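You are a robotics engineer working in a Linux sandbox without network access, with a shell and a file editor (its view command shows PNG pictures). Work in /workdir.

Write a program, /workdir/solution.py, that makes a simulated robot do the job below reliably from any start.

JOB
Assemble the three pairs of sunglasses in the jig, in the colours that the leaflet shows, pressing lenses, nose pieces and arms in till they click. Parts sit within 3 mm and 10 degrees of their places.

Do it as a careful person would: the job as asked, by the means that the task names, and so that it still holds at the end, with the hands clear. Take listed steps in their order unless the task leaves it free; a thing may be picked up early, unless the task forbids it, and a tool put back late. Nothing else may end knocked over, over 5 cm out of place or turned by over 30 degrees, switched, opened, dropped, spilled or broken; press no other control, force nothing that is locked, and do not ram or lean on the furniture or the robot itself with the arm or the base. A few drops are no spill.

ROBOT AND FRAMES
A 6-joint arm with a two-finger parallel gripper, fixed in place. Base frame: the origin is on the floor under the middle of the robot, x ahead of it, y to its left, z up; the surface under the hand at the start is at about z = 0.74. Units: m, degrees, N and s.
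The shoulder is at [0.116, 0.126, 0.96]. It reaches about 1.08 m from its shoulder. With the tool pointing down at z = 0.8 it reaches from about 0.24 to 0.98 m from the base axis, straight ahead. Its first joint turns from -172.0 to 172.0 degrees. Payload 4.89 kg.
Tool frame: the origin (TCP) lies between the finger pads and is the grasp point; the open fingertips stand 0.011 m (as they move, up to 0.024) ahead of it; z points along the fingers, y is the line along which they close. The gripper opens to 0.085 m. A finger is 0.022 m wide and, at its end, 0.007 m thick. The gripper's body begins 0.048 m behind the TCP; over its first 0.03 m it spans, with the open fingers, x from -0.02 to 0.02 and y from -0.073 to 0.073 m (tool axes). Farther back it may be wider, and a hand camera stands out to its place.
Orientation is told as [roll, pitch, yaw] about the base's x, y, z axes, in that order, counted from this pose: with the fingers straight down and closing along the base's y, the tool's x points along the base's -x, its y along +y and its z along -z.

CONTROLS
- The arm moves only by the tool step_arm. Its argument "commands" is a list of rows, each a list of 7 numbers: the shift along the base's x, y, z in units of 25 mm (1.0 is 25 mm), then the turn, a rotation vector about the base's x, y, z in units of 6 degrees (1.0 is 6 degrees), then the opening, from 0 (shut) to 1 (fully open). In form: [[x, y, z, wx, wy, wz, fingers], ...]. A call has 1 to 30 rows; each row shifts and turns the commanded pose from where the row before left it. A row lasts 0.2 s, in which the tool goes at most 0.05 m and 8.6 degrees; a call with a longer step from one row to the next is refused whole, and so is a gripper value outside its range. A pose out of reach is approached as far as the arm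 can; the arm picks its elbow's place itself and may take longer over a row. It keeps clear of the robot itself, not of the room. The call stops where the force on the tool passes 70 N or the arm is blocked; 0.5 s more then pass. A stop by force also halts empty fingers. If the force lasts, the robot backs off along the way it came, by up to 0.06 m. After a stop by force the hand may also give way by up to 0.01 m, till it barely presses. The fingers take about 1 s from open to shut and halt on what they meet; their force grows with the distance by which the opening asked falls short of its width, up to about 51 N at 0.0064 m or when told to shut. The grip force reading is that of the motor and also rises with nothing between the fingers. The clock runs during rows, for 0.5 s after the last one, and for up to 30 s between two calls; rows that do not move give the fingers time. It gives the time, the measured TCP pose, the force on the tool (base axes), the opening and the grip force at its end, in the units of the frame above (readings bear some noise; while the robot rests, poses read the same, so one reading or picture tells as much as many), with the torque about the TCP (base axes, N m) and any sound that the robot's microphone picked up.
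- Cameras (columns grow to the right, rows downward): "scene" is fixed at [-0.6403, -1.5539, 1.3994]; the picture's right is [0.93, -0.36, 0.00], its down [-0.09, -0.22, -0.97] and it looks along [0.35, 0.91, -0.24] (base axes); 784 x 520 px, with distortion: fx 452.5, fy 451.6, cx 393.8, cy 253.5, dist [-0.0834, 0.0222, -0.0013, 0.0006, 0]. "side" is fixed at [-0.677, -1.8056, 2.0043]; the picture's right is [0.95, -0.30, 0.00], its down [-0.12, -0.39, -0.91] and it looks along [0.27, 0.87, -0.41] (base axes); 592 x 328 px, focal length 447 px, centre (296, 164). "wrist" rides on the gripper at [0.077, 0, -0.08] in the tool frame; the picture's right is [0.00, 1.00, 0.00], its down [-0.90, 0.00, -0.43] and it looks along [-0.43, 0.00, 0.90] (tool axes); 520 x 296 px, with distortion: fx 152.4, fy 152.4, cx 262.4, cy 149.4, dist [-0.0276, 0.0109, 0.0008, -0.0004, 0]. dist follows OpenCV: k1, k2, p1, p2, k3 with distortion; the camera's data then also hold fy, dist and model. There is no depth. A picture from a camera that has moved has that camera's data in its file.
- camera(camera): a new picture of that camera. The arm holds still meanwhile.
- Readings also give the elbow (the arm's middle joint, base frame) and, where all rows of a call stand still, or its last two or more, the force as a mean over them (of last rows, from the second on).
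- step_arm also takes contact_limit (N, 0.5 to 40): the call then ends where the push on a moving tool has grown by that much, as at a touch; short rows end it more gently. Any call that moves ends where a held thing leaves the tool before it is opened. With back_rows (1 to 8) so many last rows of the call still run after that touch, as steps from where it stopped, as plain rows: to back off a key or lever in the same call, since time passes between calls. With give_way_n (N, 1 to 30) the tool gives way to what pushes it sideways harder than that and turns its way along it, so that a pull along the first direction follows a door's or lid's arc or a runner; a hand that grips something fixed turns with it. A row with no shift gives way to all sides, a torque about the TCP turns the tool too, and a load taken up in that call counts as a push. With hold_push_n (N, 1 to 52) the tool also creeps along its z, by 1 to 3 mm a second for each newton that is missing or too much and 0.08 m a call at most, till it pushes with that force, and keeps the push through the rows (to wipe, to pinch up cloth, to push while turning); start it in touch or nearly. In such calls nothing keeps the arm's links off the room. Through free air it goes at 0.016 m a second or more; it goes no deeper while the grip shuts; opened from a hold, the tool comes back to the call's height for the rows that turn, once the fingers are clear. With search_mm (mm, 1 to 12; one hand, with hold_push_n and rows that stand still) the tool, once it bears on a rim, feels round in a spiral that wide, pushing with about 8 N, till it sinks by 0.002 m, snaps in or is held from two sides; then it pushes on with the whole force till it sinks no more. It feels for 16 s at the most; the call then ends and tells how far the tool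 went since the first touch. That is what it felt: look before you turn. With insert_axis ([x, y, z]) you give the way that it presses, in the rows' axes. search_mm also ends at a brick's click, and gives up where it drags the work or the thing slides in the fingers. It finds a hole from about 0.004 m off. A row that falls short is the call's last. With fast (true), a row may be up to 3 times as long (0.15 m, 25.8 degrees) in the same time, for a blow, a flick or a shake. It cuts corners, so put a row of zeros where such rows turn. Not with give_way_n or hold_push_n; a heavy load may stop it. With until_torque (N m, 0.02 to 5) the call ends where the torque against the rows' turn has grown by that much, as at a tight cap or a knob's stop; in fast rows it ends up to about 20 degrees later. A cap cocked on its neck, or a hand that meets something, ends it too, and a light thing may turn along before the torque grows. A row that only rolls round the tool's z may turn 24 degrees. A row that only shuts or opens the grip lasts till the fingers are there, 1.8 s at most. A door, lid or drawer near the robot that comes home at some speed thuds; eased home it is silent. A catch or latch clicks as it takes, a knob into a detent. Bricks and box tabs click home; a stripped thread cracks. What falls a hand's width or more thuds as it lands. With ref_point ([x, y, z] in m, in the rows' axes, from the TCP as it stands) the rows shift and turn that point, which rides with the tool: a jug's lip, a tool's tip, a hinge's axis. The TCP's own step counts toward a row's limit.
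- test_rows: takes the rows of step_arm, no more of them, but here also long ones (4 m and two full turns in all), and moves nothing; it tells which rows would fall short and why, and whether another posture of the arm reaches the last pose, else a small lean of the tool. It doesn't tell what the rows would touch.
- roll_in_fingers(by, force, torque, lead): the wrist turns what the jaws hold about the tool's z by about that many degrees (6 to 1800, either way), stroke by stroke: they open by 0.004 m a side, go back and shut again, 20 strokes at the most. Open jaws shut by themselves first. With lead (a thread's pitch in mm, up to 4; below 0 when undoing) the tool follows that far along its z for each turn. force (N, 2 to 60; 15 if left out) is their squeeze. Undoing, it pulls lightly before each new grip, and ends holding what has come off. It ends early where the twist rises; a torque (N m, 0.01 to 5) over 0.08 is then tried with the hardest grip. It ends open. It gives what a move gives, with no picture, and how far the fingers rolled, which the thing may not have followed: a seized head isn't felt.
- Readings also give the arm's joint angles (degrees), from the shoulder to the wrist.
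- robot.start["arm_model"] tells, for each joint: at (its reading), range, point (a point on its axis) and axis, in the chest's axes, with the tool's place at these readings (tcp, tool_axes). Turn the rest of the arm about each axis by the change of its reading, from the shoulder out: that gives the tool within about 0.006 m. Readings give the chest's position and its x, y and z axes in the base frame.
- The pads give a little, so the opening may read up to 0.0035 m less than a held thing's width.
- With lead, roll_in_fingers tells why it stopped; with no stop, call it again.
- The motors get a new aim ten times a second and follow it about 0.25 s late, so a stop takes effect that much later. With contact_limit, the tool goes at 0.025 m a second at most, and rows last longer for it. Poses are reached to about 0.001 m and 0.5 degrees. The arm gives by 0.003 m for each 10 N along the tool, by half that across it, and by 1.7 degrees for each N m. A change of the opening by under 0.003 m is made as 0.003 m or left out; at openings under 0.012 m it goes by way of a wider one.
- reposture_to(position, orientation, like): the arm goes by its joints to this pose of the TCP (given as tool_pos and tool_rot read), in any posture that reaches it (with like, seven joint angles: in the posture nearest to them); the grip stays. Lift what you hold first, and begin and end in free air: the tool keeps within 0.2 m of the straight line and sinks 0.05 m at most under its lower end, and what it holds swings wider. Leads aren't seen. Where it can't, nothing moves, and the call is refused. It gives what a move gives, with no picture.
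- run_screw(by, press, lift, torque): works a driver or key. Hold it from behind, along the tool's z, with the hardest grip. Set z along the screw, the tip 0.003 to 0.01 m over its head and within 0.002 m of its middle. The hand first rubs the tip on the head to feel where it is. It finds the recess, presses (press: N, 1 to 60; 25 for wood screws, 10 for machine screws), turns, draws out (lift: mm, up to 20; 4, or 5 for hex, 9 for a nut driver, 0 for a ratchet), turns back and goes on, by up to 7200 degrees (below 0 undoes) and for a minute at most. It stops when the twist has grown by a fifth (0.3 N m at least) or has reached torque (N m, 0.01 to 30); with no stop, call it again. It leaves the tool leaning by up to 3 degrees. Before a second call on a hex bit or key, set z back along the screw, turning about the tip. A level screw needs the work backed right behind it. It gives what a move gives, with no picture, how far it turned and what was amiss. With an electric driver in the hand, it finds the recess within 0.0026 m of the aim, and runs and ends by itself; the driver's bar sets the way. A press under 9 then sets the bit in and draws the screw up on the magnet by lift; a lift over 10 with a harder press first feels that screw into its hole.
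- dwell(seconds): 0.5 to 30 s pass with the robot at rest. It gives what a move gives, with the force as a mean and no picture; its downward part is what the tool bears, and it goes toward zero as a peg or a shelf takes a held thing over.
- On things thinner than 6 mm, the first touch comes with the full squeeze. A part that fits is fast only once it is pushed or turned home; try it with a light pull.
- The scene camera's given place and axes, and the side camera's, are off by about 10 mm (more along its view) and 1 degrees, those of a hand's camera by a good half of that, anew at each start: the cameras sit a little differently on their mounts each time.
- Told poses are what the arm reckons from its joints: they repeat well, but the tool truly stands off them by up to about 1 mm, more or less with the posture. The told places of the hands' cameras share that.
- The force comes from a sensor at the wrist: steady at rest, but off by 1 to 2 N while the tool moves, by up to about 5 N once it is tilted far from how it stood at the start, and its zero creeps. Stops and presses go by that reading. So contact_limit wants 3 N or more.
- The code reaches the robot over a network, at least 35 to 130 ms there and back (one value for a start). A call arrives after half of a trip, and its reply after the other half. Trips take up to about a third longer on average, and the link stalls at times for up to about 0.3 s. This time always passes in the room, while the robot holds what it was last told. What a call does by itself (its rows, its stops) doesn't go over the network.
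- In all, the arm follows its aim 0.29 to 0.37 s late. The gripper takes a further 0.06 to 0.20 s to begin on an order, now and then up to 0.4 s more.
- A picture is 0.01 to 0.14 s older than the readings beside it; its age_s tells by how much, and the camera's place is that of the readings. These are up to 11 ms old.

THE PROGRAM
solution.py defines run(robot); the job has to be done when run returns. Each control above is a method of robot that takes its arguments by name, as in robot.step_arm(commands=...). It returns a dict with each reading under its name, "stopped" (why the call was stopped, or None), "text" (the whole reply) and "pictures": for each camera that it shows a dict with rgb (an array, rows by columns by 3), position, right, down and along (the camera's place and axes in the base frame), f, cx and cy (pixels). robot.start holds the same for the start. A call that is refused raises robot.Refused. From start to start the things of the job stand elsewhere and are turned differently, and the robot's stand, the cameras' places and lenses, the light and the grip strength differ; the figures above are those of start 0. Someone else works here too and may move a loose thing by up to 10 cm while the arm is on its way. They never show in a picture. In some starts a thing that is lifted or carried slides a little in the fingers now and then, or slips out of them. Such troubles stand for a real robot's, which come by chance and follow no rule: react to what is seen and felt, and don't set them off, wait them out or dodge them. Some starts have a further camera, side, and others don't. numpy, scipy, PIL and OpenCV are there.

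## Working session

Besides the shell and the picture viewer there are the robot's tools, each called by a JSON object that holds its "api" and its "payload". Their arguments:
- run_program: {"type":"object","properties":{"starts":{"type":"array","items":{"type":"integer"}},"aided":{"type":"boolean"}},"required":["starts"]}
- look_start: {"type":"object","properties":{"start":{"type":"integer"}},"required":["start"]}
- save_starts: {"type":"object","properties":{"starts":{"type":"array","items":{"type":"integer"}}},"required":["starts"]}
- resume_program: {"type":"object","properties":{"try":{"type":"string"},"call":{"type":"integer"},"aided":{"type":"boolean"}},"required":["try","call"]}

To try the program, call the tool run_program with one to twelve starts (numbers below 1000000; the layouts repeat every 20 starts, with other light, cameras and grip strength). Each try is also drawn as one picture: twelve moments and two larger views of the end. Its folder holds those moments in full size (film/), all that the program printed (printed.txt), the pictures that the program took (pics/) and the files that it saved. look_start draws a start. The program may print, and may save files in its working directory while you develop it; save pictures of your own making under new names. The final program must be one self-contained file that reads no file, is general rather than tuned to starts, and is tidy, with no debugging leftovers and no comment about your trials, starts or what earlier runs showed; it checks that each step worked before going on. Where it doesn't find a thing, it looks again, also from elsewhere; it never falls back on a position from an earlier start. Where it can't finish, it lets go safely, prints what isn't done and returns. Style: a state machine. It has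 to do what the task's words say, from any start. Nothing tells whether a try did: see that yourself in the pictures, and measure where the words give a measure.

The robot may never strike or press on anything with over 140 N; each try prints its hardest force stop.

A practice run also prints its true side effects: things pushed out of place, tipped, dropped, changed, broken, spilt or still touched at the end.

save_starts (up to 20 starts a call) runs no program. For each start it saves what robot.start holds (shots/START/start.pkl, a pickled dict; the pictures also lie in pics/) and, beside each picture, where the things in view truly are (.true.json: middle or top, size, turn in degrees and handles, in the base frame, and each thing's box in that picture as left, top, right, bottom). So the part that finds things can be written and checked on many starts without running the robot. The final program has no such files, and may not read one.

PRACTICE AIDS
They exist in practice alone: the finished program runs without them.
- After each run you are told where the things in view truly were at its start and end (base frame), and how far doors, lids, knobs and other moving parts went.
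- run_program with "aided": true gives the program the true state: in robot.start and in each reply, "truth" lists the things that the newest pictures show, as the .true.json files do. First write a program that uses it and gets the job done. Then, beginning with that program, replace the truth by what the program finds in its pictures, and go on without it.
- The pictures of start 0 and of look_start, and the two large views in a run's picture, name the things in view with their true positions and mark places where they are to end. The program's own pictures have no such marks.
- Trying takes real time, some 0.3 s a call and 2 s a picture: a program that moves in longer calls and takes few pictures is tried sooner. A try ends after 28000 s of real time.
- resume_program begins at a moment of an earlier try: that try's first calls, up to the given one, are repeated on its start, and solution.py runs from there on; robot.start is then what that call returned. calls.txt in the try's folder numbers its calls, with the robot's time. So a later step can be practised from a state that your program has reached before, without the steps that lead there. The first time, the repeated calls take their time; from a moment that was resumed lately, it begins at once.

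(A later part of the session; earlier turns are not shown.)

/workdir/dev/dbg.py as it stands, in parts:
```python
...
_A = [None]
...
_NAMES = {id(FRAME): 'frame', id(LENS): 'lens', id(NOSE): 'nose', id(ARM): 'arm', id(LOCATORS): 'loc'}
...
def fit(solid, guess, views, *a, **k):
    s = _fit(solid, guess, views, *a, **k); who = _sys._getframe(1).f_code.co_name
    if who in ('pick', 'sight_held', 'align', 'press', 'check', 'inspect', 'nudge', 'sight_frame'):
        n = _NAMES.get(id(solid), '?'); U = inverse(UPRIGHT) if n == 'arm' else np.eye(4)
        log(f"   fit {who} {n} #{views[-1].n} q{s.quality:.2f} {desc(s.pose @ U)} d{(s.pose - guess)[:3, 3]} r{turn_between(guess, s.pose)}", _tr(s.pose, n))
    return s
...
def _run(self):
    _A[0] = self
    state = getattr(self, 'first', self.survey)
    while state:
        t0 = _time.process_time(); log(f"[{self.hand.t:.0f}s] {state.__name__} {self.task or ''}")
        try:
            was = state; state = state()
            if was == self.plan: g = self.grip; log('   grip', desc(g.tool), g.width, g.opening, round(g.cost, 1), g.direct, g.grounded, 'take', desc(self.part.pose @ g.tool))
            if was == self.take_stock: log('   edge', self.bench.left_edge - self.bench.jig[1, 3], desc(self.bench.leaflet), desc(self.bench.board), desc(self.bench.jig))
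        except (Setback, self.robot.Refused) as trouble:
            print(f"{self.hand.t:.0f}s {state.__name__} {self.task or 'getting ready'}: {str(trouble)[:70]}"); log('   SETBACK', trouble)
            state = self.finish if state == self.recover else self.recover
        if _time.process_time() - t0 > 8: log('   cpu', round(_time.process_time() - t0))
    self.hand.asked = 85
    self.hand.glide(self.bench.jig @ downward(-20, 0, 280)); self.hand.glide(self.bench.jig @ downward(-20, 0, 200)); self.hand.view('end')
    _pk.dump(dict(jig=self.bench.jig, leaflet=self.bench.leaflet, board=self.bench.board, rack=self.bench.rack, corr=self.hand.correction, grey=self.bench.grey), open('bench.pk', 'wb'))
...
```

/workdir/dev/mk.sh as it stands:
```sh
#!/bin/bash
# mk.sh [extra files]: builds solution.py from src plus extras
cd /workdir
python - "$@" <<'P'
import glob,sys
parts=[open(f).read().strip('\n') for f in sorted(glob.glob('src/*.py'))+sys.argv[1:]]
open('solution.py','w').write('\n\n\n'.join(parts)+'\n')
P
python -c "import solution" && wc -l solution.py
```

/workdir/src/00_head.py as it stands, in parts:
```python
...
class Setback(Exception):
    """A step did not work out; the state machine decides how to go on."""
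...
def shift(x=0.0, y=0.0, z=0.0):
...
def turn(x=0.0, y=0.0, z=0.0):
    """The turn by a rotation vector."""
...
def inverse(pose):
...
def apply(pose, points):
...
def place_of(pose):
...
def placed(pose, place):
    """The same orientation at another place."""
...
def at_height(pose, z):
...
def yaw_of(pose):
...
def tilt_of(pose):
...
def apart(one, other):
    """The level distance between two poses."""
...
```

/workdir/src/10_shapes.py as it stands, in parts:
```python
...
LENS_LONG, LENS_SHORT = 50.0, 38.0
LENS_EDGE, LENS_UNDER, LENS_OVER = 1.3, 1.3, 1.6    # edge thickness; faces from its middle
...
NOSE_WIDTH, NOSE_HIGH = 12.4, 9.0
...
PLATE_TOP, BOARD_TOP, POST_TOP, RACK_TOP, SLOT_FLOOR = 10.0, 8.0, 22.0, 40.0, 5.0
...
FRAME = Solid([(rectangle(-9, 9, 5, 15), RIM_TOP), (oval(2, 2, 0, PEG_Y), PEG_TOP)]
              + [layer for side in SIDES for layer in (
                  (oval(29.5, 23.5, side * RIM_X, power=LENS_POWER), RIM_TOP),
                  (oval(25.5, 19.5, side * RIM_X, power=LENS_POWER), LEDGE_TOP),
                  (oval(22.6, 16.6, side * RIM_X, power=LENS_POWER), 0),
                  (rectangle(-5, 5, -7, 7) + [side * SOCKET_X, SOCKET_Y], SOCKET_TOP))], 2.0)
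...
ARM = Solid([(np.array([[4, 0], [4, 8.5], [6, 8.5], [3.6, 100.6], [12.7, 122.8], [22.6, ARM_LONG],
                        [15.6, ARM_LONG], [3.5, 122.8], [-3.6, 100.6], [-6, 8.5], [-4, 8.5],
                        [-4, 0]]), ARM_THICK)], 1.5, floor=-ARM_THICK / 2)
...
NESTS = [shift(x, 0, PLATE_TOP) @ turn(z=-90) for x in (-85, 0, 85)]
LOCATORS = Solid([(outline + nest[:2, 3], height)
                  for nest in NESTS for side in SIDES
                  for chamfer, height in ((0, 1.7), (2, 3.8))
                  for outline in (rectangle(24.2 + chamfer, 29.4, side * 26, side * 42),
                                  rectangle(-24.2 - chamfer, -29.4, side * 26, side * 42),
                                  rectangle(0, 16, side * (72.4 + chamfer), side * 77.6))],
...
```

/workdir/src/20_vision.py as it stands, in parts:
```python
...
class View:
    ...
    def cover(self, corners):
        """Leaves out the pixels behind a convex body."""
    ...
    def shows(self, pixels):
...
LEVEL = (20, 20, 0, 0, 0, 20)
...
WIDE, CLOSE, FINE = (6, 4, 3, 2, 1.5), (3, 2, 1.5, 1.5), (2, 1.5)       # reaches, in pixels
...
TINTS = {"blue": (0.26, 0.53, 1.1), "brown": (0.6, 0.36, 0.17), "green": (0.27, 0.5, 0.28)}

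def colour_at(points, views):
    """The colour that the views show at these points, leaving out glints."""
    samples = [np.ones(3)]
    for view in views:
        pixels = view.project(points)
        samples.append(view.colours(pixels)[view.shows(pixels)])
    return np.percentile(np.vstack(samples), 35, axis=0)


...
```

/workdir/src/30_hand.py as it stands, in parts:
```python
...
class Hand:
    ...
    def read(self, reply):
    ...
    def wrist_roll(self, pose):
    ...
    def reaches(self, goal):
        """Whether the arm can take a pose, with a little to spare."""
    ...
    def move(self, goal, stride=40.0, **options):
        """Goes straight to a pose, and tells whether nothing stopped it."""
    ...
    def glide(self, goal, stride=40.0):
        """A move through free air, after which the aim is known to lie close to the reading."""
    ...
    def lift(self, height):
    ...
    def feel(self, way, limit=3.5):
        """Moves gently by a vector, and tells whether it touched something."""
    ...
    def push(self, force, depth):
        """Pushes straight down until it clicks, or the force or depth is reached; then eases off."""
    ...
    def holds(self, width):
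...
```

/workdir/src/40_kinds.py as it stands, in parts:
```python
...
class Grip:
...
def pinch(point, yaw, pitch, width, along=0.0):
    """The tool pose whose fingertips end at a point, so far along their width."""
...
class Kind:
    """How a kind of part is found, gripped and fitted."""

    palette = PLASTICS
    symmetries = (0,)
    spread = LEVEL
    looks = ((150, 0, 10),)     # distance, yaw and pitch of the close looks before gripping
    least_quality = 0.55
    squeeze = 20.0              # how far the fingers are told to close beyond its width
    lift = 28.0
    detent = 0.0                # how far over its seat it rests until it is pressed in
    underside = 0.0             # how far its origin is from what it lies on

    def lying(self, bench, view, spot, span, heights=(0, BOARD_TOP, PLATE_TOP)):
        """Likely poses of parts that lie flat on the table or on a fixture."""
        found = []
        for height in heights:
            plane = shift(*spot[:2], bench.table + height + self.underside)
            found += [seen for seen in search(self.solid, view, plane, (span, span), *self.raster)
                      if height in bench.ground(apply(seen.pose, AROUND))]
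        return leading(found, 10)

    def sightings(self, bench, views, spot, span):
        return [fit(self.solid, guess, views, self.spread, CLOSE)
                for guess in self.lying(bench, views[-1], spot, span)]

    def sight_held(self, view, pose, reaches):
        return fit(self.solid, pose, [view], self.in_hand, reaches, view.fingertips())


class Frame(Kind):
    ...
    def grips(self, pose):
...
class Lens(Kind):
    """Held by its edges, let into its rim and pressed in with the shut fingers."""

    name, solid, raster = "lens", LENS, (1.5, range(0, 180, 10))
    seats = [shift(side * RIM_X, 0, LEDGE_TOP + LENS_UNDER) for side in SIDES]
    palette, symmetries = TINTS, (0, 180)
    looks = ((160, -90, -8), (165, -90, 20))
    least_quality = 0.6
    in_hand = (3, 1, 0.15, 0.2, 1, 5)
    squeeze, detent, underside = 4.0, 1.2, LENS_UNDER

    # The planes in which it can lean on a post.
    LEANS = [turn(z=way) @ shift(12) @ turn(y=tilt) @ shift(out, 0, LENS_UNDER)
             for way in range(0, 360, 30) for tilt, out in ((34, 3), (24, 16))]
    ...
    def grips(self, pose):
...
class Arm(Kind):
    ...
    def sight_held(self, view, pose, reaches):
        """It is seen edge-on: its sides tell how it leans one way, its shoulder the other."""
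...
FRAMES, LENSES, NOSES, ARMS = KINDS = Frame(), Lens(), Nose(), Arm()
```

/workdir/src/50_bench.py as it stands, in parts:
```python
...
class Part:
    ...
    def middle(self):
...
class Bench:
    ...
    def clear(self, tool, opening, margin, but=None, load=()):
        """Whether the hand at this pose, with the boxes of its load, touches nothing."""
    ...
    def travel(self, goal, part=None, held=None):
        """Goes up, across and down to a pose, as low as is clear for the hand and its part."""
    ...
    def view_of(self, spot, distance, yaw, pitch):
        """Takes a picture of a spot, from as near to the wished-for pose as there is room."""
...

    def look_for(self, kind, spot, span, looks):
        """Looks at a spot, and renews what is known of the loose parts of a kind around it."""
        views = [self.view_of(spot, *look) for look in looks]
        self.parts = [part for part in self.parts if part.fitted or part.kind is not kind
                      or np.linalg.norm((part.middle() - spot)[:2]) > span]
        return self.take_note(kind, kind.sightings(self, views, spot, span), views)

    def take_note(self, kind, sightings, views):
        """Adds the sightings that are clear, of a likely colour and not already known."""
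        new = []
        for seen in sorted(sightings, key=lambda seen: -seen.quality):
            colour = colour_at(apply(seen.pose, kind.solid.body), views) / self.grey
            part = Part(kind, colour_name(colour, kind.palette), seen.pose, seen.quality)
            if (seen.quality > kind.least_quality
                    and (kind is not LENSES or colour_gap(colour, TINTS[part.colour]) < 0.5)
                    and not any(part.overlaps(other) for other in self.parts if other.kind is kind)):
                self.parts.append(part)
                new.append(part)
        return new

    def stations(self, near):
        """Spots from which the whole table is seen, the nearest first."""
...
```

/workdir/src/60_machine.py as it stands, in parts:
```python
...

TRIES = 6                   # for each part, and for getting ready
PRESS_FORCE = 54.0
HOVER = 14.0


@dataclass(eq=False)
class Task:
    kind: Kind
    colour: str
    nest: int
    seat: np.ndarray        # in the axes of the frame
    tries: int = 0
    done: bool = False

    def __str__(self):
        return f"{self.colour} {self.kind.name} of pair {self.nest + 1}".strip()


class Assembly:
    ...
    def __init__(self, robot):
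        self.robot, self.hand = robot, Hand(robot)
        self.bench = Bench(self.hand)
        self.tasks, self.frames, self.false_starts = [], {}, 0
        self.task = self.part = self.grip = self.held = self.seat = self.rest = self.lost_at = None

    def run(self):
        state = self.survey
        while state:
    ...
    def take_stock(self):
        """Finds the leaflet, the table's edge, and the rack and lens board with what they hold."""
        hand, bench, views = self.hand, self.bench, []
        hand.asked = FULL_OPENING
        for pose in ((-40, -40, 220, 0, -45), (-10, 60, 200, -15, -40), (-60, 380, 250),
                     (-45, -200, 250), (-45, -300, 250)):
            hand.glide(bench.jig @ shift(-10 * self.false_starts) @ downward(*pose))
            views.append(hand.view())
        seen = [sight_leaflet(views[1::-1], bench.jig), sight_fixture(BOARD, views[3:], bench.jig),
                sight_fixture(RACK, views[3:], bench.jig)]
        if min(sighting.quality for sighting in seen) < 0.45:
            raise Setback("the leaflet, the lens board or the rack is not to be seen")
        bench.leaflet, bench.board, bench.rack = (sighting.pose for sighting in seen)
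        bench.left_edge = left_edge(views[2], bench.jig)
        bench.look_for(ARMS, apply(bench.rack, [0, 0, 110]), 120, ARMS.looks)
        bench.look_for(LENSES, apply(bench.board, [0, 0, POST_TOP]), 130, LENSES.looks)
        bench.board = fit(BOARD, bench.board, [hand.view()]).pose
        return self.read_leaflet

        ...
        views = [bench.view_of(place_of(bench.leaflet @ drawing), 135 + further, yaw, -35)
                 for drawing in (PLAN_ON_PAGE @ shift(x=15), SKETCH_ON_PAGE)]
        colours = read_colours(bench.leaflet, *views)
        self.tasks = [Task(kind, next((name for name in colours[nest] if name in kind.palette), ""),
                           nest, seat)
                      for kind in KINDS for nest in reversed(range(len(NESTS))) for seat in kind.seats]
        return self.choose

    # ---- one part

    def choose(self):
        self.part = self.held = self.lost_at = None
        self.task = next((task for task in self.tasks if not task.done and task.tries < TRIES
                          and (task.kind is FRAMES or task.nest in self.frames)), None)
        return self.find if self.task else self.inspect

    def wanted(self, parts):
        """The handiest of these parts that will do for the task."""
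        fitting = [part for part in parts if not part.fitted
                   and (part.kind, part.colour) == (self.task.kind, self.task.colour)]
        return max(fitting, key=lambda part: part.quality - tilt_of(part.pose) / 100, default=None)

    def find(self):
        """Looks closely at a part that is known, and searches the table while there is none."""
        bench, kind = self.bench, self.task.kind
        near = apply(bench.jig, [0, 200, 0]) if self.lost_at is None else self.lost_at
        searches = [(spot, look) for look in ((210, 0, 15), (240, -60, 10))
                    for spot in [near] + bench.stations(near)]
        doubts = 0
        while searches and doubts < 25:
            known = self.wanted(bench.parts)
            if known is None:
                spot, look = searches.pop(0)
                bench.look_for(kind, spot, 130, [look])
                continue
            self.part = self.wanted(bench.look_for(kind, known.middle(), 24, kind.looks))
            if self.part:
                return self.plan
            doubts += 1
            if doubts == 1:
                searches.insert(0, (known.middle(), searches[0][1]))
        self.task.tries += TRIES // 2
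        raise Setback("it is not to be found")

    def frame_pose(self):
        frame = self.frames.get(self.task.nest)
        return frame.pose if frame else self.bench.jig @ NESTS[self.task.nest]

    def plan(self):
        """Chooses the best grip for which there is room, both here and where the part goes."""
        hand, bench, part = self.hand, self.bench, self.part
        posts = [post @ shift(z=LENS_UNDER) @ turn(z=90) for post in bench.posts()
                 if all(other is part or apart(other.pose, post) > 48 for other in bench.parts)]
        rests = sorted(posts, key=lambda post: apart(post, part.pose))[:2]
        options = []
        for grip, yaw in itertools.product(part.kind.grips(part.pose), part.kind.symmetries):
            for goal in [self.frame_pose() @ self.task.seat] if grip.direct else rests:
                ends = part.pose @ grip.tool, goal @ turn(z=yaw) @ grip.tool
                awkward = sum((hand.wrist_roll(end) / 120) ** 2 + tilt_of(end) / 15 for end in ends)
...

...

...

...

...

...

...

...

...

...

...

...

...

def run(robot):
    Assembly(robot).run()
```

View /workdir/v/a.png

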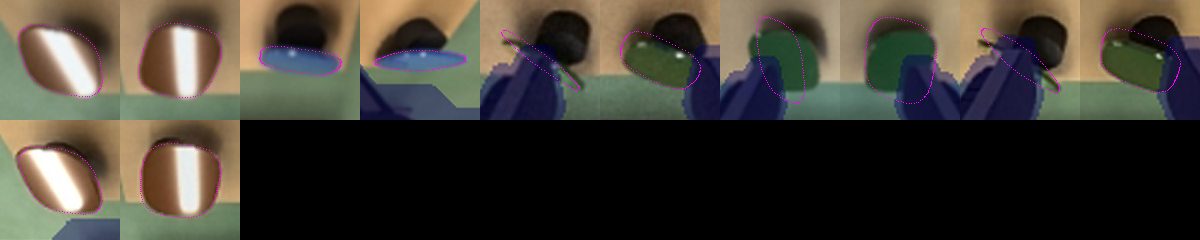

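```bash
cd /workdir && cat > dev/ed.py <<'E'
def sub(f,a,b,n=1):
    f=_f(f); s=open(f).read(); assert a in s,(f,a); open(f,'w').write(s.replace(a,b) if n==0 else s.replace(a,b,n))
def between(f,a,b,new):
    f=_f(f); s=open(f).read(); i=s.index(a); j=s.index(b,i+1) if b else len(s); open(f,'w').write(s[:i]+new+s[j:])
def _f(f):
    import glob
    return glob.glob(f'/workdir/src/{f:02d}_*.py')[0] if isinstance(f,int) else f
E
cd dev && python - <<'E'
from ed import *
sub(20,'''def colour_at(points, views):''','''def colour_at(points, views, percentile=35):''')
sub(20,'''np.vstack(samples), 35,''','''np.vstack(samples), percentile,''')
sub(50,'''colour_at(apply(seen.pose, kind.solid.body), views) / self.grey''','''colour_at(apply(seen.pose, kind.solid.body), views, kind.unlit_share) / self.grey''')
sub(40,'''    symmetries = (0,)
''','''    unlit_share = 35            # the percentage of it that is surely free of glints
    symmetries = (0,)
''')
sub(40,"palette, symmetries = TINTS, (0, 180)","palette, unlit_share, symmetries = TINTS, 15, (0, 180)")
between(50,'    def look_for','    def take_note','''    def look_for(self, kind, spot, span, looks):
        """Looks for parts of a kind around a spot, and returns those that are new."""
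        views = [self.view_of(spot, *look) for look in looks]
        return self.take_note(kind, kind.sightings(self, views, spot, span), views)

    def look_again(self, part, swing):
        """Replaces what is known of a loose part by what a close look shows."""
        self.parts.remove(part)
        return self.look_for(part.kind, part.middle(), 24, np.add(part.kind.looks, (0, swing, 0)))

''')
between(60,'        bench.look_for(ARMS, apply','        return self.read_leaflet','''        for kind, swing in itertools.product((ARMS, LENSES), SWINGS):
            if sum(part.kind is kind for part in bench.parts) < len(NESTS) * len(kind.seats):
                bench.look_for(kind, kind.store(bench), 130, np.add(kind.looks, (0, swing, 0)))
''')
sub(60,'''HOVER = 14.0
''','''HOVER = 14.0
SWINGS = (0, 80, -40)       # each new look at a thing comes from another side
''')
sub(40,'''    def lying(self''','''    def store(self, bench):
        """The middle of the place where parts of this kind are kept."""
        return apply(bench.jig, [0, 200, 0])

    def lying(self''')
sub(40,'''    def sightings(self, bench, views, spot, span):
        """Its tilt''','''    def store(self, bench):
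        return apply(bench.board, [0, 0, POST_TOP])

    def sightings(self, bench, views, spot, span):
        """Its tilt''')
sub(40,'''    def sightings(self, bench, views, spot, span):
        return [fit(ARM''','''    def store(self, bench):
        return apply(bench.rack, [0, 0, 110])

    def sightings(self, bench, views, spot, span):
        return [fit(ARM''')
between(60,'    # ---- one part','def run(robot)','''    # ---- one part

    def choose(self):
        """Takes the kinds in their order; a part for which there was no room waits for its like."""
        self.part = self.held = self.lost_at = None
        self.laid = False
        tasks = [task for task in self.tasks if not task.done and task.tries < TRIES
                 and (task.kind is FRAMES or task.nest in self.frames)]
        self.task = min(tasks, key=lambda task: (KINDS.index(task.kind), task.put_off), default=None)
        return self.find if self.task else self.inspect

    def wanted(self, parts):
        """The handiest of these parts that will do for the task."""
        fitting = [part for part in parts if not part.fitted
                   and (part.kind, part.colour) == (self.task.kind, self.task.colour)]
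        return max(fitting, key=lambda part: part.quality - tilt_of(part.pose) / 100, default=None)

    def find(self):
        """Looks closely at a part that is known, and searches the table while there is none."""
        bench, kind = self.bench, self.task.kind
        near = kind.store(bench) if self.lost_at is None else self.lost_at
        searches = [(spot, look) for look in ((210, 0, 15), (240, -60, 10))
                    for spot in [near] + bench.stations(near)]
        doubts = 0
        while searches and doubts < 25:
            known = self.wanted(bench.parts)
            if known is None:
                spot, look = searches.pop(0)
                bench.look_for(kind, spot, 130, [look])
                continue
            swing = SWINGS[(self.task.tries + doubts) % len(SWINGS)]
            self.part = self.wanted(bench.look_again(known, swing))
            if self.part:
                return self.plan
            doubts += 1
            if doubts == 1:
                searches.insert(0, (known.middle(), searches[0][1]))
        self.task.tries += TRIES // 2
        raise Setback("it is not to be found")

    def frame_pose(self):
        frame = self.frames.get(self.task.nest)
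        return frame.pose if frame else self.bench.jig @ NESTS[self.task.nest]

    def plan(self):
        """Chooses the best grip for which there is room, both here and where the part goes."""
        hand, bench, part = self.hand, self.bench, self.part
        posts = [post @ shift(z=LENS_UNDER) @ turn(z=90) for post in bench.posts()
                 if all(other is part or apart(other.pose, post) > 48 for other in bench.parts)]
        rests = sorted(posts, key=lambda post: apart(post, part.pose))[:2]
        options = []
        for grip, yaw in itertools.product(part.kind.grips(part.pose), part.kind.symmetries):
            for goal in [self.frame_pose() @ self.task.seat] if grip.direct else rests:
                ends = part.pose @ grip.tool, goal @ turn(z=yaw) @ grip.tool
                awkward = sum((hand.wrist_roll(end) / 120) ** 2 + tilt_of(end) / 15 for end in ends)
                options.append((grip.cost + awkward, grip, goal, yaw, ends))
        for _, grip, goal, yaw, (take, leave) in sorted(options, key=lambda option: option[0]):
            if (bench.clear(take, grip.opening, 0.6, part) and bench.clear(take, grip.width, 0.3, part)
                    and bench.clear(take @ shift(z=-25), grip.opening, 5.0, part)
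                    and bench.clear(shift(z=HOVER) @ leave, grip.opening, 6.0, part)
                    and hand.reaches(take) and hand.reaches(leave)):
                self.grip, self.seat, self.rest = grip, self.task.seat @ turn(z=yaw), goal @ turn(z=yaw)
                return self.pick
        return self.put_off

    def put_off(self):
        """There is no room to grip the part: makes sure of what is in the way, and turns to others."""
        print(f"{self.task}: there is no room to grip it")
        self.task.put_off += 1
        self.task.tries += 1
        self.part.quality /= 2
        for other in list(self.bench.parts):
            if (other is not self.part and not other.fitted
                    and min(apart(other.pose, self.part.pose), apart(other.pose, self.frame_pose())) < 90):
                self.bench.look_again(other, SWINGS[self.task.put_off % len(SWINGS)])
        return self.choose

    def pick(self):
        hand, part, grip = self.hand, self.part, self.grip
        self.lost_at = part.middle()
        hand.asked = max(grip.opening + 16, 30)
        self.bench.travel(part.pose @ grip.tool @ shift(z=-part.kind.lift))
        seen = fit(part.kind.solid, part.pose, [hand.view()], (1, 1, 0, 0, 0, 1), CLOSE)
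        if seen.quality < 0.55 * part.quality:
            raise Setback("it is no longer where it was")
        part.pose = seen.pose
        take = part.pose @ grip.tool
        hand.asked = grip.opening
        hand.glide(take @ shift(z=14 - part.kind.lift))
        touched = hand.feel((take @ shift(z=4.0 * grip.grounded) - hand.aim)[:3, 3], 4.0)
        if touched and (inverse(take) @ hand.pose)[2, 3] < -1.8:
            raise Setback("the fingers met something on the way in")
        hand.grip(grip.width - part.kind.squeeze)
        if not hand.holds(grip.width):
            raise Setback("the fingers missed it")
        held = inverse(hand.pose) @ part.pose
        self.held, self.laid = shift(y=-(held @ grip.tool)[1, 3]) @ held, False
        hand.lift(part.kind.lift)
        return self.gauge

    def carry(self, goal):
        """Brings the held part to a pose."""
        self.bench.travel(goal @ inverse(self.held), self.part, self.held)
        if not self.hand.holds(self.grip.width):
            raise Setback("it slipped out of the fingers")

    def gauge(self):
        """Measures how the part sits in the fingers, with bare table behind it."""
        hand, bench, kind = self.hand, self.bench, self.part.kind
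        bare = apply(bench.jig, [-70, -127, 0])
        if kind is ARMS:
            self.carry(placed(self.rest, bare + [0, 0, 18]))
            if not hand.feel([0, 0, -30], 3.0):
                raise Setback("its end was not felt")
            self.held = inverse(hand.pose) @ at_height(hand.pose @ self.held, bench.table)
            hand.lift(20)
        elif kind is LENSES:
            self.carry(placed(self.rest, bare + [0, 0, 35]))
        seen = kind.sight_held(hand.view(), hand.pose @ self.held, WIDE)
        if seen.quality < 0.3:
            raise Setback("it is not to be seen in the fingers")
        self.held = inverse(hand.pose) @ seen.pose
        return self.align if self.grip.direct else self.set_aside

    def set_aside(self):
        """Lays a lens that was awkward to grip squarely on a free post."""
        self.carry(shift(z=HOVER) @ self.rest)
        self.hand.feel([0, 0, -HOVER - 3], 3.0)
        self.let_go()
        self.part.pose = self.rest
        self.task.tries += 1
        return self.find if self.task.tries < TRIES else self.choose

    def let_go(self):
        self.part.pose, self.held = self.hand.pose @ self.held, None
        self.lost_at = self.part.middle()
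        self.hand.grip(max(self.grip.width + 6, 14))
        self.hand.lift(self.part.kind.lift)

    def align(self):
        """Holds the part over its seat, and measures both in one picture."""
        hand, kind, frame = self.hand, self.part.kind, self.frames.get(self.task.nest)
        self.carry(shift(z=HOVER + 4 * (kind is ARMS)) @ self.frame_pose() @ self.seat)
        view = hand.view()
        seen = kind.sight_held(view, hand.pose @ self.held, FINE)
        if kind is FRAMES:
            self.held = inverse(hand.pose) @ seen.pose
        view.cover(apply(hand.pose @ self.held, kind.solid.points))
        if frame:
            below = fit(FRAME, frame.pose, [view], LEVEL, CLOSE)
            frame.pose = below.pose
        else:
            below = fit(LOCATORS, self.bench.jig, [view], (1, 1, 0, 0, 0, 0.2), FINE)
            self.bench.jig = below.pose
        if below.quality < 0.3:
            raise Setback("its seat is not to be seen")
        return self.set_in

    def set_in(self):
        """Lowers the part until it touches, trying beside that spot while it doesn't go in."""
        hand, kind = self.hand, self.part.kind
        goal, hand.clicked = self.frame_pose() @ self.seat, False
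        beside = [(0, 0, 0)] * (7 if kind is LENSES else 2)
        if kind is not LENSES:
            beside += [apply(turn(z=angle), [radius, 0, 0])
                       for radius in (1.3, 2.6) for angle in (0, 180, 60, 240, 120, 300)]
        hand.glide(at_height(goal @ inverse(self.held), hand.aim[2, 3] - 4))
        for attempt, offset in enumerate(beside):
            if attempt:
                across = (shift(*offset) @ goal - hand.pose @ self.held)[:2, 3]
                hand.lift(3)
                hand.glide(shift(*0.6 * across) @ hand.aim)
            if not hand.feel([0, 0, -24], 3.0):
                raise Setback("its seat was not felt")
            if kind is not LENSES:
                hand.push(5, 12)
            miss = (hand.pose @ self.held - goal)[:3, 3]
            if (np.linalg.norm(miss[:2]) < 0.45 + 0.08 * attempt if kind is LENSES
                    else hand.clicked or miss[2] < kind.detent + 1.5):
                break
        else:
            raise Setback("it doesn't go into its seat")
        if kind in (NOSES, ARMS):
            hand.push(PRESS_FORCE, 6)
        if kind is ARMS and not hand.clicked:
            raise Setback("it didn't click")
        self.let_go()
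        return self.check if hand.clicked or kind is FRAMES else self.press

    def press(self):
        """Presses a part that lies in its seat with the shut fingers, till it clicks."""
        hand, kind, self.laid = self.hand, self.part.kind, True
        goal = self.frame_pose() @ self.seat
        top = {LENSES: LENS_OVER, NOSES: NOSE_HIGH}[kind]
        hand.grip(0)
        onto = pinch(place_of(goal) + [0, 0, top], yaw_of(hand.aim), 0, 0)
        hand.glide(shift(z=8) @ onto)
        hand.feel([0, 0, -12], 3.0)
        if (hand.pose - onto)[2, 3] < kind.detent + 1.5:
            hand.push(PRESS_FORCE, 5)
        hand.lift(20)
        if not hand.clicked:
            raise Setback("it didn't click")
        return self.check

    def take_out(self):
        """Prepares to grip a part again that lies in its seat but would not click."""
        part, kind = self.part, self.part.kind
        raised = shift(z=kind.detent) @ self.frame_pose() @ self.seat
        self.hand.asked = 60
        self.hand.glide(raised @ self.grip.tool @ shift(z=-kind.lift))
        seen = fit(kind.solid, raised, [self.hand.view()], LEVEL, WIDE)
        if seen.quality < 0.4:
            self.laid = False
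            return self.find
        part.pose, part.quality = seen.pose, seen.quality
        if kind is LENSES:
            self.grip = Grip(pinch((0, 0, 0), yaw_of(self.grip.tool), 0, LENS_SHORT),
                             LENS_SHORT, LENS_SHORT + 5, 0, grounded=True)
        return self.pick

    def check(self):
        """Sees that the part is in its place."""
        part, goal = self.part, self.frame_pose() @ self.seat
        self.hand.grip(50)
        seen = fit(part.kind.solid, goal, [self.hand.view()], (1, 1, 0, 0, 0, 2), FINE)
        if part.kind is FRAMES:
            if seen.quality < 0.4 or apart(seen.pose, goal) > 2:
                raise Setback("it doesn't lie in its nest")
            self.frames[self.task.nest], goal = part, seen.pose
        part.pose, part.fitted, self.task.done = goal, True, True
        return self.choose

    # ---- setbacks and the end

    def recover(self):
        hand = self.hand
        if self.task is None:
            self.false_starts += 1
            hand.lift(30)
            return self.survey if self.false_starts < TRIES and not self.tasks else self.finish
        self.task.tries += 1
        if self.held is not None and hand.holds(self.grip.width):
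            hand.lift(HOVER)
            return self.gauge if self.task.tries < TRIES else self.put_back
        if self.held is not None:
            self.lost_at = place_of(at_height(hand.pose, self.bench.table))
            self.bench.parts.remove(self.part)
            self.held = None
        hand.grip(hand.opening + 6)
        hand.lift(30)
        if self.task.tries >= TRIES:
            return self.choose
        if self.laid:
            return self.take_out if self.failed == self.press else self.press
        return self.find

    def put_back(self):
        self.carry(shift(z=self.part.kind.lift) @ self.part.pose)
        self.hand.feel([0, 0, -self.part.kind.lift - 2])
        self.let_go()
        return self.choose

    def inspect(self):
        return self.finish

    def finish(self):
        self.hand.move(at_height(self.hand.aim, self.bench.table + 280))
        undone = [str(task) for task in self.tasks if not task.done]
        if self.tasks and not undone:
            print("All three pairs are assembled.")
        else:
            print("Not done:", ", ".join(undone) or "the whole job")


''')
sub(60,"    tries: int = 0\n","    tries: int = 0\n    put_off: int = 0\n")
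sub(60,"TRIES = 6 ","TRIES = 8 ")
sub(60,"state = self.finish if state == self.recover else self.recover","self.failed, state = state, self.finish if state == self.recover else self.recover")
sub('/workdir/dev/dbg.py',"state = self.finish if state == self.recover else self.recover","self.failed, state = state, self.finish if state == self.recover else self.recover\n            _A.append(1)\n            if len(_A) > 9: break")
sub('/workdir/dev/dbg.py',"'nudge'","'take_out'")
sub('/workdir/dev/dbg.py',"n = _NAMES.get(id(solid), '?')","n = _NAMES.get(id(solid), 'arm')")
sub(60,"self.lost_at = None\n\n    def run","self.lost_at = None\n        self.failed, self.laid = None, False\n\n    def run")
E
cd .. && dev/mk.sh dev/dbg.py
```

```text
1435 solution.py
```

{"api": "run_program", "payload": {"starts": [9,2], "aided": true}}

```text
start 9: the program ran to its end; ended at 1170 s after 1168 calls; force stops 0; side effects: none; picture: runs/015_start9/film.png
truly, at the start (base frame, m): black frame middle [0.583, -0.102, 0.747], turned -106.0 degrees; red frame middle [0.757, 0.083, 0.747], turned -71.0 degrees; white frame middle [0.704, 0.304, 0.747], turned -169.0 degrees; green lens middle [0.666, -0.314, 0.763], turned -100.0 degrees; green lens middle [0.75, -0.388, 0.763], turned -90.0 degrees; brown lens middle [0.671, -0.392, 0.763], turned -84.0 degrees; brown lens middle [0.835, -0.323, 0.763], turned -90.0 degrees; blue lens middle [0.75, -0.323, 0.763], turned -90.0 degrees; blue lens middle [0.835, -0.388, 0.763], turned -90.0 degrees; black arm middle [0.81, -0.511, 0.814], turned 0.0 degrees; black arm middle [0.69, -0.511, 0.814], turned 0.0 degrees; red arm middle [0.65, -0.511, 0.814], turned 0.0 degrees; red arm middle [0.77, -0.511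, 0.814], turned 0.0 degrees; white arm middle [0.73, -0.511, 0.814], turned 0.0 degrees; white arm middle [0.85, -0.511, 0.814], turned 0.0 degrees
truly, at the end (base frame, m): black frame middle [0.839, -0.12, 0.757], turned -90.0 degrees; red frame middle [0.755, -0.121, 0.757], turned -90.0 degrees; white frame middle [0.67, -0.121, 0.757], turned -89.0 degrees; green lens middle [0.839, -0.086, 0.754], turned -92.0 degrees; green lens middle [0.839, -0.154, 0.754], turned -88.0 degrees; brown lens middle [0.754, -0.155, 0.754], turned -91.0 degrees; brown lens middle [0.755, -0.087, 0.754], turned -92.0 degrees; blue lens middle [0.671, -0.155, 0.754], turned -91.0 degrees; blue lens middle [0.669, -0.087, 0.754], turned -90.0 degrees; nose piece middle [0.673, -0.121, 0.76], turned -89.0 degrees; nose piece middle [0.842, -0.12, 0.76], turned -91.0 degrees; nose piece middle [0.757, -0.121, 0.761], turned -89.0 degrees; black arm middle [0.839, -0.053, 0.823], turned -90.0 degrees; black arm middle [0.839, -0.187, 0.823], turned -90.0 degrees; red arm middle [0.754, -0.187, 0.823], turned -91.0 degrees; red arm middle [0.755, -0.054, 0.823], turned -90.0 degrees
360s press brown lens of pair 2: it didn't click
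373s pick brown lens of pair 2: the fingers missed it
nose piece of pair 3: there is no room to grip it
nose piece of pair 2: there is no room to grip it
nose piece of pair 1: there is no room to grip it
nose piece of pair 3: there is no room to grip it
nose piece of pair 2: there is no room to grip it
nose piece of pair 1: there is no room to grip it
nose piece of pair 2: there is no room to grip it
nose piece of pair 2: there is no room to grip it
white arm of pair 1: there is no room to grip it
white arm of pair 1: there is no room to grip it
white arm of pair 1: there is no room to grip it
white arm of pair 1: there is no room to grip it
white arm of pair 1: there is no room to grip it
white arm of pair 1: there is no room to grip it
white arm of pair 1: there is no room to grip it
white arm of pair 1: there is no room to grip it
Not done: white arm of pair 1

start 2: the program ran to its end; ended at 1597 s after 1354 calls; force stops 1, the hardest at 166 N; side effects: none; picture: runs/015_start2/film.png
truly, at the start (base frame, m): black frame middle [0.628, 0.308, 0.747], turned 70.0 degrees; red frame middle [0.541, 0.155, 0.747], turned -34.0 degrees; white frame middle [0.984, 0.244, 0.747], turned -95.0 degrees; green lens middle [0.609, -0.26, 0.762], turned -94.0 degrees; green lens middle [0.7, -0.337, 0.763], turned -90.0 degrees; brown lens middle [0.615, -0.327, 0.763], turned -85.0 degrees; brown lens middle [0.783, -0.26, 0.763], turned -86.0 degrees; blue lens middle [0.691, -0.264, 0.763], turned -98.0 degrees; blue lens middle [0.781, -0.34, 0.763], turned -93.0 degrees; nose piece middle [0.549, 0.062, 0.745], turned 158.0 degrees; nose piece middle [0.644, 0.138, 0.745], turned -162.0 degrees; nose piece middle [0.829, 0.073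, 0.745], turned 83.0 degrees; black arm middle [0.76, -0.461, 0.814], turned 0.0 degrees; black arm middle [0.64, -0.461, 0.814], turned 0.0 degrees; red arm middle [0.6, -0.461, 0.814], turned 0.0 degrees; red arm middle [0.72, -0.461, 0.814], turned 0.0 degrees
truly, at the end (base frame, m): black frame middle [0.789, -0.069, 0.757], turned -90.0 degrees; red frame middle [0.705, -0.07, 0.757], turned -91.0 degrees; white frame middle [0.62, -0.07, 0.757], turned -90.0 degrees; green lens middle [0.789, -0.103, 0.754], turned -91.0 degrees; green lens middle [0.79, -0.035, 0.754], turned -89.0 degrees; brown lens middle [0.706, -0.036, 0.754], turned -92.0 degrees; brown lens middle [0.704, -0.104, 0.754], turned -91.0 degrees; blue lens middle [0.691, -0.264, 0.763], turned -98.0 degrees; blue lens middle [0.621, -0.036, 0.754], turned -89.0 degrees; nose piece middle [0.549, 0.062, 0.745], turned 158.0 degrees; nose piece middle [0.612, 0.223, 0.745], turned -164.0 degrees; nose piece middle [0.623, -0.07, 0.76], turned -91.0 degrees; black arm middle [0.79, -0.003, 0.823], turned -90.0 degrees; black arm middle [0.789, -0.136, 0.823], turned -91.0 degrees; red arm middle [0.706, -0.004, 0.823], turned -91.0 degrees; red arm middle [0.704, -0.137, 0.823], turned -91.0 degrees
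583s press blue lens of pair 1: it didn't click
597s pick blue lens of pair 1: the fingers missed it
613s press blue lens of pair 1: it didn't click
628s pick blue lens of pair 1: the fingers missed it
652s press blue lens of pair 1: it didn't click
665s pick blue lens of pair 1: the fingers missed it
blue lens of pair 1: there is no room to grip it
blue lens of pair 1: there is no room to grip it
blue lens of pair 1: there is no room to grip it
blue lens of pair 1: there is no room to grip it
blue lens of pair 1: there is no room to grip it
blue lens of pair 1: there is no room to grip it
blue lens of pair 1: there is no room to grip it
blue lens of pair 1: there is no room to grip it
nose piece of pair 3: there is no room to grip it
nose piece of pair 2: there is no room to grip it
nose piece of pair 1: there is no room to grip it
nose piece of pair 3: there is no room to grip it
nose piece of pair 2: there is no room to grip it
nose piece of pair 1: there is no room to grip it
nose piece of pair 3: there is no room to grip it
nose piece of pair 2: there is no room to grip it
nose piece of pair 1: there is no room to grip it
nose piece of pair 3: there is no room to grip it
nose piece of pair 2: there is no room to grip it
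nose piece of pair 1: there is no room to grip it
nose piece of pair 3: there is no room to grip it
nose piece of pair 2: there is no room to grip it
nose piece of pair 1: there is no room to grip it
nose piece of pair 3: there is no room to grip it
nose piece of pair 2: there is no room to grip it
nose piece of pair 1: there is no room to grip it
nose piece of pair 3: there is no room to grip it
nose piece of pair 2: there is no room to grip it
nose piece of pair 1: there is no room to grip it
nose piece of pair 3: there is no room to grip it
nose piece of pair 2: there is no room to grip it
1365s gauge red arm of pair 2: a move was stopped: stopped in row 5: the held thing left the tool; th
Not done: blue lens of pair 1, nose piece of pair 3, nose piece of pair 2
```

```bash
cd /workdir && L=runs/015_start2/log.txt; grep -n -B9 -A3 "!! stopped" $L | cut -c1-200; echo; grep -n -B22 -A12 "583s\] recover" $L | cut -c1-170
```

```text
251-   fit take_out lens #85 q0.64 [622.4 -38.3 754.5] y88.6 t0.0 d[ 2.7 -2.   0. ] r[ 0.   0.  -2.3] | true-est [-1.4 -3.7  0.5] y-86.0 t5
252-[587s] pick blue lens of pair 1
253-   fit pick lens #86 q0.69 [622.5 -38.4 754.5] y88.7 t0.0 d[ 0.1 -0.1  0. ] r[0.  0.  0.1] | true-est [-1.5 -3.6  0.5] y-86.0 t5
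254-   feel True [622.9 -38.2 777. ] y-91.4 t0.2 [0.3 0.2 1.1] miss [ 3.1 -1.9 -0.2]
255-   SETBACK the fingers missed it
256-[597s] recover blue lens of pair 1
257-[599s] press blue lens of pair 1
258-   grip 0.0 -> 0.0 34.1N [622.7 -38.1 807. ] y-91.5 t0.2 [ 0.3  0.3 -0.1]
259-   feel True [620.1 -36.3 781.4] y-91.5 t0.2 [ 0.2 -0.5  0.4] miss [ 0.4 -0.1  4.2]
260:   !! stopped in row 1: the force on the tool passed its limit at 166 N (the readings are from a [619.9 -36.2 780.3] y-91.5 t0.6 [-1.9  0.9  9.9] 0.0
261-   push (54.0, 5) False [620.5 -36.5 780.8] y-91.6 t0.4 peak [-3.2  2.5 20.4] miss [ 0.9 -0.3  3.6] 
262-   SETBACK it didn't click
263-[613s] recover blue lens of pair 1
--
642-   look #230 arm [ 719.7 -453.6  807.6] 24 
643-      red q0.77 [ 720.4 -450.9  745.2] y178.5 t89.9 | true-est [-0.3  0.9  0.9] y0.0 t2
644-[1344s] plan red arm of pair 2
645-   grip [  2. 119.   0.] y116.6 t90.0 4.0 17 0.0 True False take [ 720.3 -457.5  864. ] y89.9 t2.2
646-[1344s] pick red arm of pair 2
647-   fit pick arm #231 q0.60 [ 720.2 -451.7  745.2] y-0.2 t2.2 d[-0.2 -0.7  0. ] r[-0.  -0.  -0.1] | true-est [-0.1  1.7  0.9] y0.0 t2
648-   feel False [ 719.3 -458.6  863.4] y89.4 t2.1 [0.6 0.  0.3] miss [   4.5 -454.3   85. ]
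649-   grip 0.0 -> 4.0 38.6N [ 719.5 -458.6  863.4] y89.4 t2.1 [ 1.  -0.3  0.6]
650-[1363s] gauge red arm of pair 2
651:   !! stopped in row 5: the held thing left the tool; the commanded pose is now the measured one [ 686.9 -359.5  913.3] y55.2 t1.2 [ 0.2 -0.2  0.4] 0.0
652-   SETBACK a move was stopped: stopped in row 5: the held thing left the tool; the commanded pose is now the measured one
653-[1365s] recover red arm of pair 2
654-[1368s] find red arm of pair 2

227-   look #81 lens [ 781.3 -341.   763.5] 24 
228-      blue q0.93 [ 781.2 -340.6  763.5] y86.9 t0.0 | true-est [-0.2  0.6 -0.5] y-93.0 t0
229-[530s] plan blue lens of pair 1
230-   grip [ 0.  -0.  18.6] y180.0 t0.0 38.0 45.0 0.0 True False take [ 781.2 -340.6  782.1] y-93.1 t0.0
231-[530s] pick blue lens of pair 1
232-   fit pick lens #82 q0.93 [ 781.5 -341.1  763.5] y86.1 t0.0 d[ 0.3 -0.5  0. ] r[ 0.   0.  -0.7] | true-est [-0.5  1.1 -0.5] y-93.0 t0
233-   feel False [ 782.7 -341.1  782.8] y-93.7 t0.0 [ 0.7 -0.7 -0.2] miss [ 163.  -304.8    5.6]
234-   grip 34.0 -> 38.0 20.8N [ 782.7 -341.1  783. ] y-93.7 t0.0 [ 0.5 -0.4  0.2]
235-[542s] gauge blue lens of pair 1
236-   fit sight_held lens #83 q0.89 [ 636.  -197.2  776.1] y90.7 t1.1 d[ 0.1 -1.   0. ] r[-0.8 -0.  -0. ] | true-est [-0.   1.2 -0.1] y-89.0 t3
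237-[545s] align blue lens of pair 1
238-   fit sight_held lens #84 q0.91 [619.9 -35.1 768.2] y89.2 t1.3 d[0.1 0.9 0.1] r[-1.2  0.  -1.5] | true-est [ 0.1  0.1 -0.2] y-89.0 t2
239-   fit align frame #84 q0.89 [620.2 -70.3 750.2] y-89.2 t0.0 d[ 0. -0.  0.] r[ 0.  0. -0.] | true-est [-0.2  0.3  0.3] y-89.0 t0
240-[548s] set_in blue lens of pair 1
241-   feel True [619.7 -34.7 778. ] y-89.1 t0.7 [ 0.5 -0.3  0.1] miss [0.1 0.7 5.2]
242-   feel True [619.8 -34.9 778. ] y-89.1 t0.7 [ 0.5 -0.4  0.2] miss [0.2 0.5 5.2]
243-   feel True [619.6 -35.5 778.1] y-89.1 t0.7 [0.6 0.2 0.4] miss [-0.  -0.1  5.3]
244-[562s] press blue lens of pair 1
245-   grip 0.0 -> 0.0 29.6N [619.7 -35.6 805.5] y-89.1 t0.7 [ 0.3 -0.1  0.5]
246-   feel True [620.2 -35.5 780.8] y-89.1 t0.2 [0.4 0.5 0.9] miss [0.5 0.7 3.6]
247-   push (54.0, 5) False [620.1 -35.7 780.8] y-89.2 t0.3 peak [-4.3  4.8 59.1] miss [0.5 0.5 3.6] 
248-   SETBACK it didn't click
249:[583s] recover blue lens of pair 1
250-[585s] take_out blue lens of pair 1
251-   fit take_out lens #85 q0.64 [622.4 -38.3 754.5] y88.6 t0.0 d[ 2.7 -2.   0. ] r[ 0.   0.  -2.3] | true-est [-1.4 -3.7  0.5] y-86.0 t5
252-[587s] pick blue lens of pair 1
253-   fit pick lens #86 q0.69 [622.5 -38.4 754.5] y88.7 t0.0 d[ 0.1 -0.1  0. ] r[0.  0.  0.1] | true-est [-1.5 -3.6  0.5] y-86.0 t5
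254-   feel True [622.9 -38.2 777. ] y-91.4 t0.2 [0.3 0.2 1.1] miss [ 3.1 -1.9 -0.2]
255-   SETBACK the fingers missed it
256-[597s] recover blue lens of pair 1
257-[599s] press blue lens of pair 1
258-   grip 0.0 -> 0.0 34.1N [622.7 -38.1 807. ] y-91.5 t0.2 [ 0.3  0.3 -0.1]
259-   feel True [620.1 -36.3 781.4] y-91.5 t0.2 [ 0.2 -0.5  0.4] miss [ 0.4 -0.1  4.2]
260-   !! stopped in row 1: the force on the tool passed its limit at 166 N (the readings are from a [619.9 -36.2 780.3] y-91.5 t0.6 [-1.9  0.9  9.9] 0.0
261-   push (54.0, 5) False [620.5 -36.5 780.8] y-91.6 t0.4 peak [-3.2  2.5 20.4] miss [ 0.9 -0.3  3.6] 
```

```bash
cd /workdir && L=runs/015_start9/log.txt; grep -B22 -A16 "360s\] recover" $L | cut -c1-170;  grep -A14 -m1 "find nose" $L | cut -c1-150; tail -22 $L | cut -c1-150
```

```text
   look #53 lens [ 833.8 -323.1  763. ] 24 
      brown q0.95 [ 834.2 -323.2  763. ] y89.7 t0.0 | true-est [0.8 0.2 0. ] y-90.0 t0
[309s] plan brown lens of pair 2
   grip [ 0.  -0.  18.6] y180.0 t0.0 38.0 45.0 0.0 True False take [ 834.2 -323.2  781.6] y-90.3 t0.0
[309s] pick brown lens of pair 2
   fit pick lens #54 q0.86 [ 834.1 -323.6  763. ] y89.6 t0.0 d[-0.1 -0.4  0. ] r[ 0.   0.  -0.1] | true-est [0.9 0.6 0. ] y-90.0 t0
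   feel False [ 834.1 -322.9  781.6] y-90.2 t0.1 [-0.1  0.3  1.1] miss [  79.7 -235.3    4.9]
   grip 34.0 -> 38.0 18.8N [ 834.1 -322.8  781.7] y-90.2 t0.1 [-0.3  0.3  1.1]
[320s] gauge brown lens of pair 2
   fit sight_held lens #55 q0.77 [ 684.5 -248.6  774.7] y91.2 t1.4 d[-0.4 -1.2 -0. ] r[1.5 0.  1.1] | true-est [0.5 2.6 0.3] y-90.0 t0
[323s] align brown lens of pair 2
   fit sight_held lens #56 q0.82 [754.8 -87.7 766.6] y88.9 t0.5 d[ 0.1 -0.3 -0. ] r[ 0.5 -0.  -1.4] | true-est [0.2 2.7 0.4] y-91.0 t2
   fit align frame #56 q0.81 [ 754.7 -121.8  749.7] y-90.0 t0.0 d[ 0.3 -0.2  0. ] r[ 0.   0.  -0.1] | true-est [0.3 0.8 0.8] y-90.0 t0
[326s] set_in brown lens of pair 2
   feel True [754.9 -84.6 777.5] y-90.7 t1.6 [-0.2 -0.3  0.7] miss [-0.2  0.7  6. ]
   feel True [754.5 -85.7 777.7] y-90.7 t1.6 [-0.9 -0.1  1.1] miss [-0.6 -0.4  6.2]
   feel True [755.2 -85.3 777.5] y-90.7 t1.6 [0.1 0.  0.9] miss [0.1 0.  6. ]
[339s] press brown lens of pair 2
   grip 0.0 -> 0.0 37.1N [755.2 -85.1 805.4] y-90.7 t1.6 [-0.2  0.4 -0.1]
   feel True [754.9 -87.1 779.6] y-90.7 t0.1 [-0.5 -0.3  1. ] miss [0.2 0.7 2.9]
   push (54.0, 5) False [754.7 -87.3 779.7] y-90.7 t0.1 peak [-5.6  1.1 58.5] miss [0.  0.5 3. ] 
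   SETBACK it didn't click
[360s] recover brown lens of pair 2
[362s] take_out brown lens of pair 2
   fit take_out lens #57 q0.70 [755.8 -88.1 754. ] y85.6 t0.0 d[ 1.1 -0.3  0. ] r[ 0.   0.  -4.4] | true-est [0.2 2.1 1. ] y-94.0 t0
[364s] pick brown lens of pair 2
   fit pick lens #58 q0.71 [756.3 -88.4 754. ] y86.7 t0.0 d[ 0.5 -0.3  0. ] r[0.  0.  1.1] | true-est [-0.3  2.4  1. ] y-94.0 t0
   feel True [756.3 -88.5 776.3] y-92.9 t0.2 [-0.9  0.   1.3] miss [ 1.5 -0.7 -0.4]
   SETBACK the fingers missed it
[373s] recover brown lens of pair 2
[376s] press brown lens of pair 2
   grip 0.0 -> 0.0 39.1N [756.2 -88.6 806.1] y-92.9 t0.3 [-0.7 -0.2  0. ]
   feel True [754.7 -87.8 779.8] y-92.9 t0.3 [-0.7 -0.3  0.3] miss [ 0.1 -0.   3.1]
   !! heard: snap [754.5 -87.8 777.9] y-92.9 t0.4 [-5.  -1.6 20.7] 0.0
   push (54.0, 5) True [754.5 -87.9 778.4] y-92.9 t0.1 peak [-5.  -1.6 20.7] miss [-0.2 -0.2  1.7] 
[389s] check brown lens of pair 2
   fit check lens #59 q0.62 [755.6 -88.7 752.8] y89.1 t0.0 d[ 0.8 -0.9  0. ] r[ 0.   0.  -0.9] | true-est [0.4 2.7 1.2] y-93.0 t0
[390s] choose brown lens of pair 2
[390s] find brown lens of pair 2
[525s] find nose piece of pair 3
   look #78 nose piece [754.2  79.4 739.7] 130 
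       q0.89 [655.9  17.  739.7] y64.4 t0.0 | true-est [-0.2  1.1  0.8] y64.0 t0 
       q0.55 [624.8 161.2 739.7] y-27.5 t0.0 | true-est [-0.5  0.1  0.8] y158.0 t0
   look #80 nose piece [655.8  17.2 744.2] 24 
       q0.83 [655.2  17.4 739.6] y64.6 t0.1 | true-est [0.4 0.6 0.9] y64.0 t0 
       q0.56 [676.    7.7 739.7] y-114.9 t0.1 | true-est [-7.6  4.4  0.8] y64.0 t0
[536s] plan nose piece of pair 3
   grip [ 0.  -0.  18.6] y180.0 t0.0 38.0 45.0 0.0 True False take [655.2  17.4 758.2] y-115.4 t0.1
[536s] put_off nose piece of pair 3
   look #82 nose piece [676.1   7.4 744.2] 24
[543s] choose nose piece of pair 3
[543s] find nose piece of pair 2
   look #84 nose piece [625.  161.2 744.2] 24 
       q0.87 [618.5 147.4 739.5] y158.9 t0.1 | true-est [-0.  1.  1.] y158.0 t0 
   look #178 arm [ 848.4 -505.2  807.1] 24 
      white q0.61 [ 848.5 -501.5  744.7] y-177.9 t89.9 | true-est [1.4 1.3 1.3] y0.0 t2
[1147s] plan white arm of pair 1
   grip [  2. 119.   0.] y116.6 t90.0 4.0 17 0.0 True False take [ 848.6 -507.7  863.6] y90.3 t2.0
[1147s] put_off white arm of pair 1
[1147s] choose white arm of pair 1
[1147s] find white arm of pair 1
   look #180 arm [ 848.6 -505.3  807.1] 24 
      white q0.66 [ 848.5 -501.2  744.7] y-173.8 t89.8 | true-est [1.2 0.7 1.3] y0.0 t2
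[1155s] plan white arm of pair 1
   grip [  2. 119.   0.] y116.6 t90.0 4.0 17 0.0 True False take [ 848.9 -506.8  863.6] y90.1 t1.7
[1155s] put_off white arm of pair 1
[1155s] choose white arm of pair 1
[1155s] find white arm of pair 1
   look #182 arm [ 848.7 -504.7  807.1] 24 
      white q0.71 [ 848.7 -501.3  744.7] y-178.6 t90.0 | true-est [1.2 0.8 1.3] y0.0 t2
[1164s] plan white arm of pair 1
   grip [  2. 119.   0.] y116.6 t90.0 4.0 17 0.0 True False take [ 848.8 -507.   863.6] y90.4 t1.8
[1164s] put_off white arm of pair 1
[1164s] choose white arm of pair 1
[1164s] inspect 
[1164s] finish 
```

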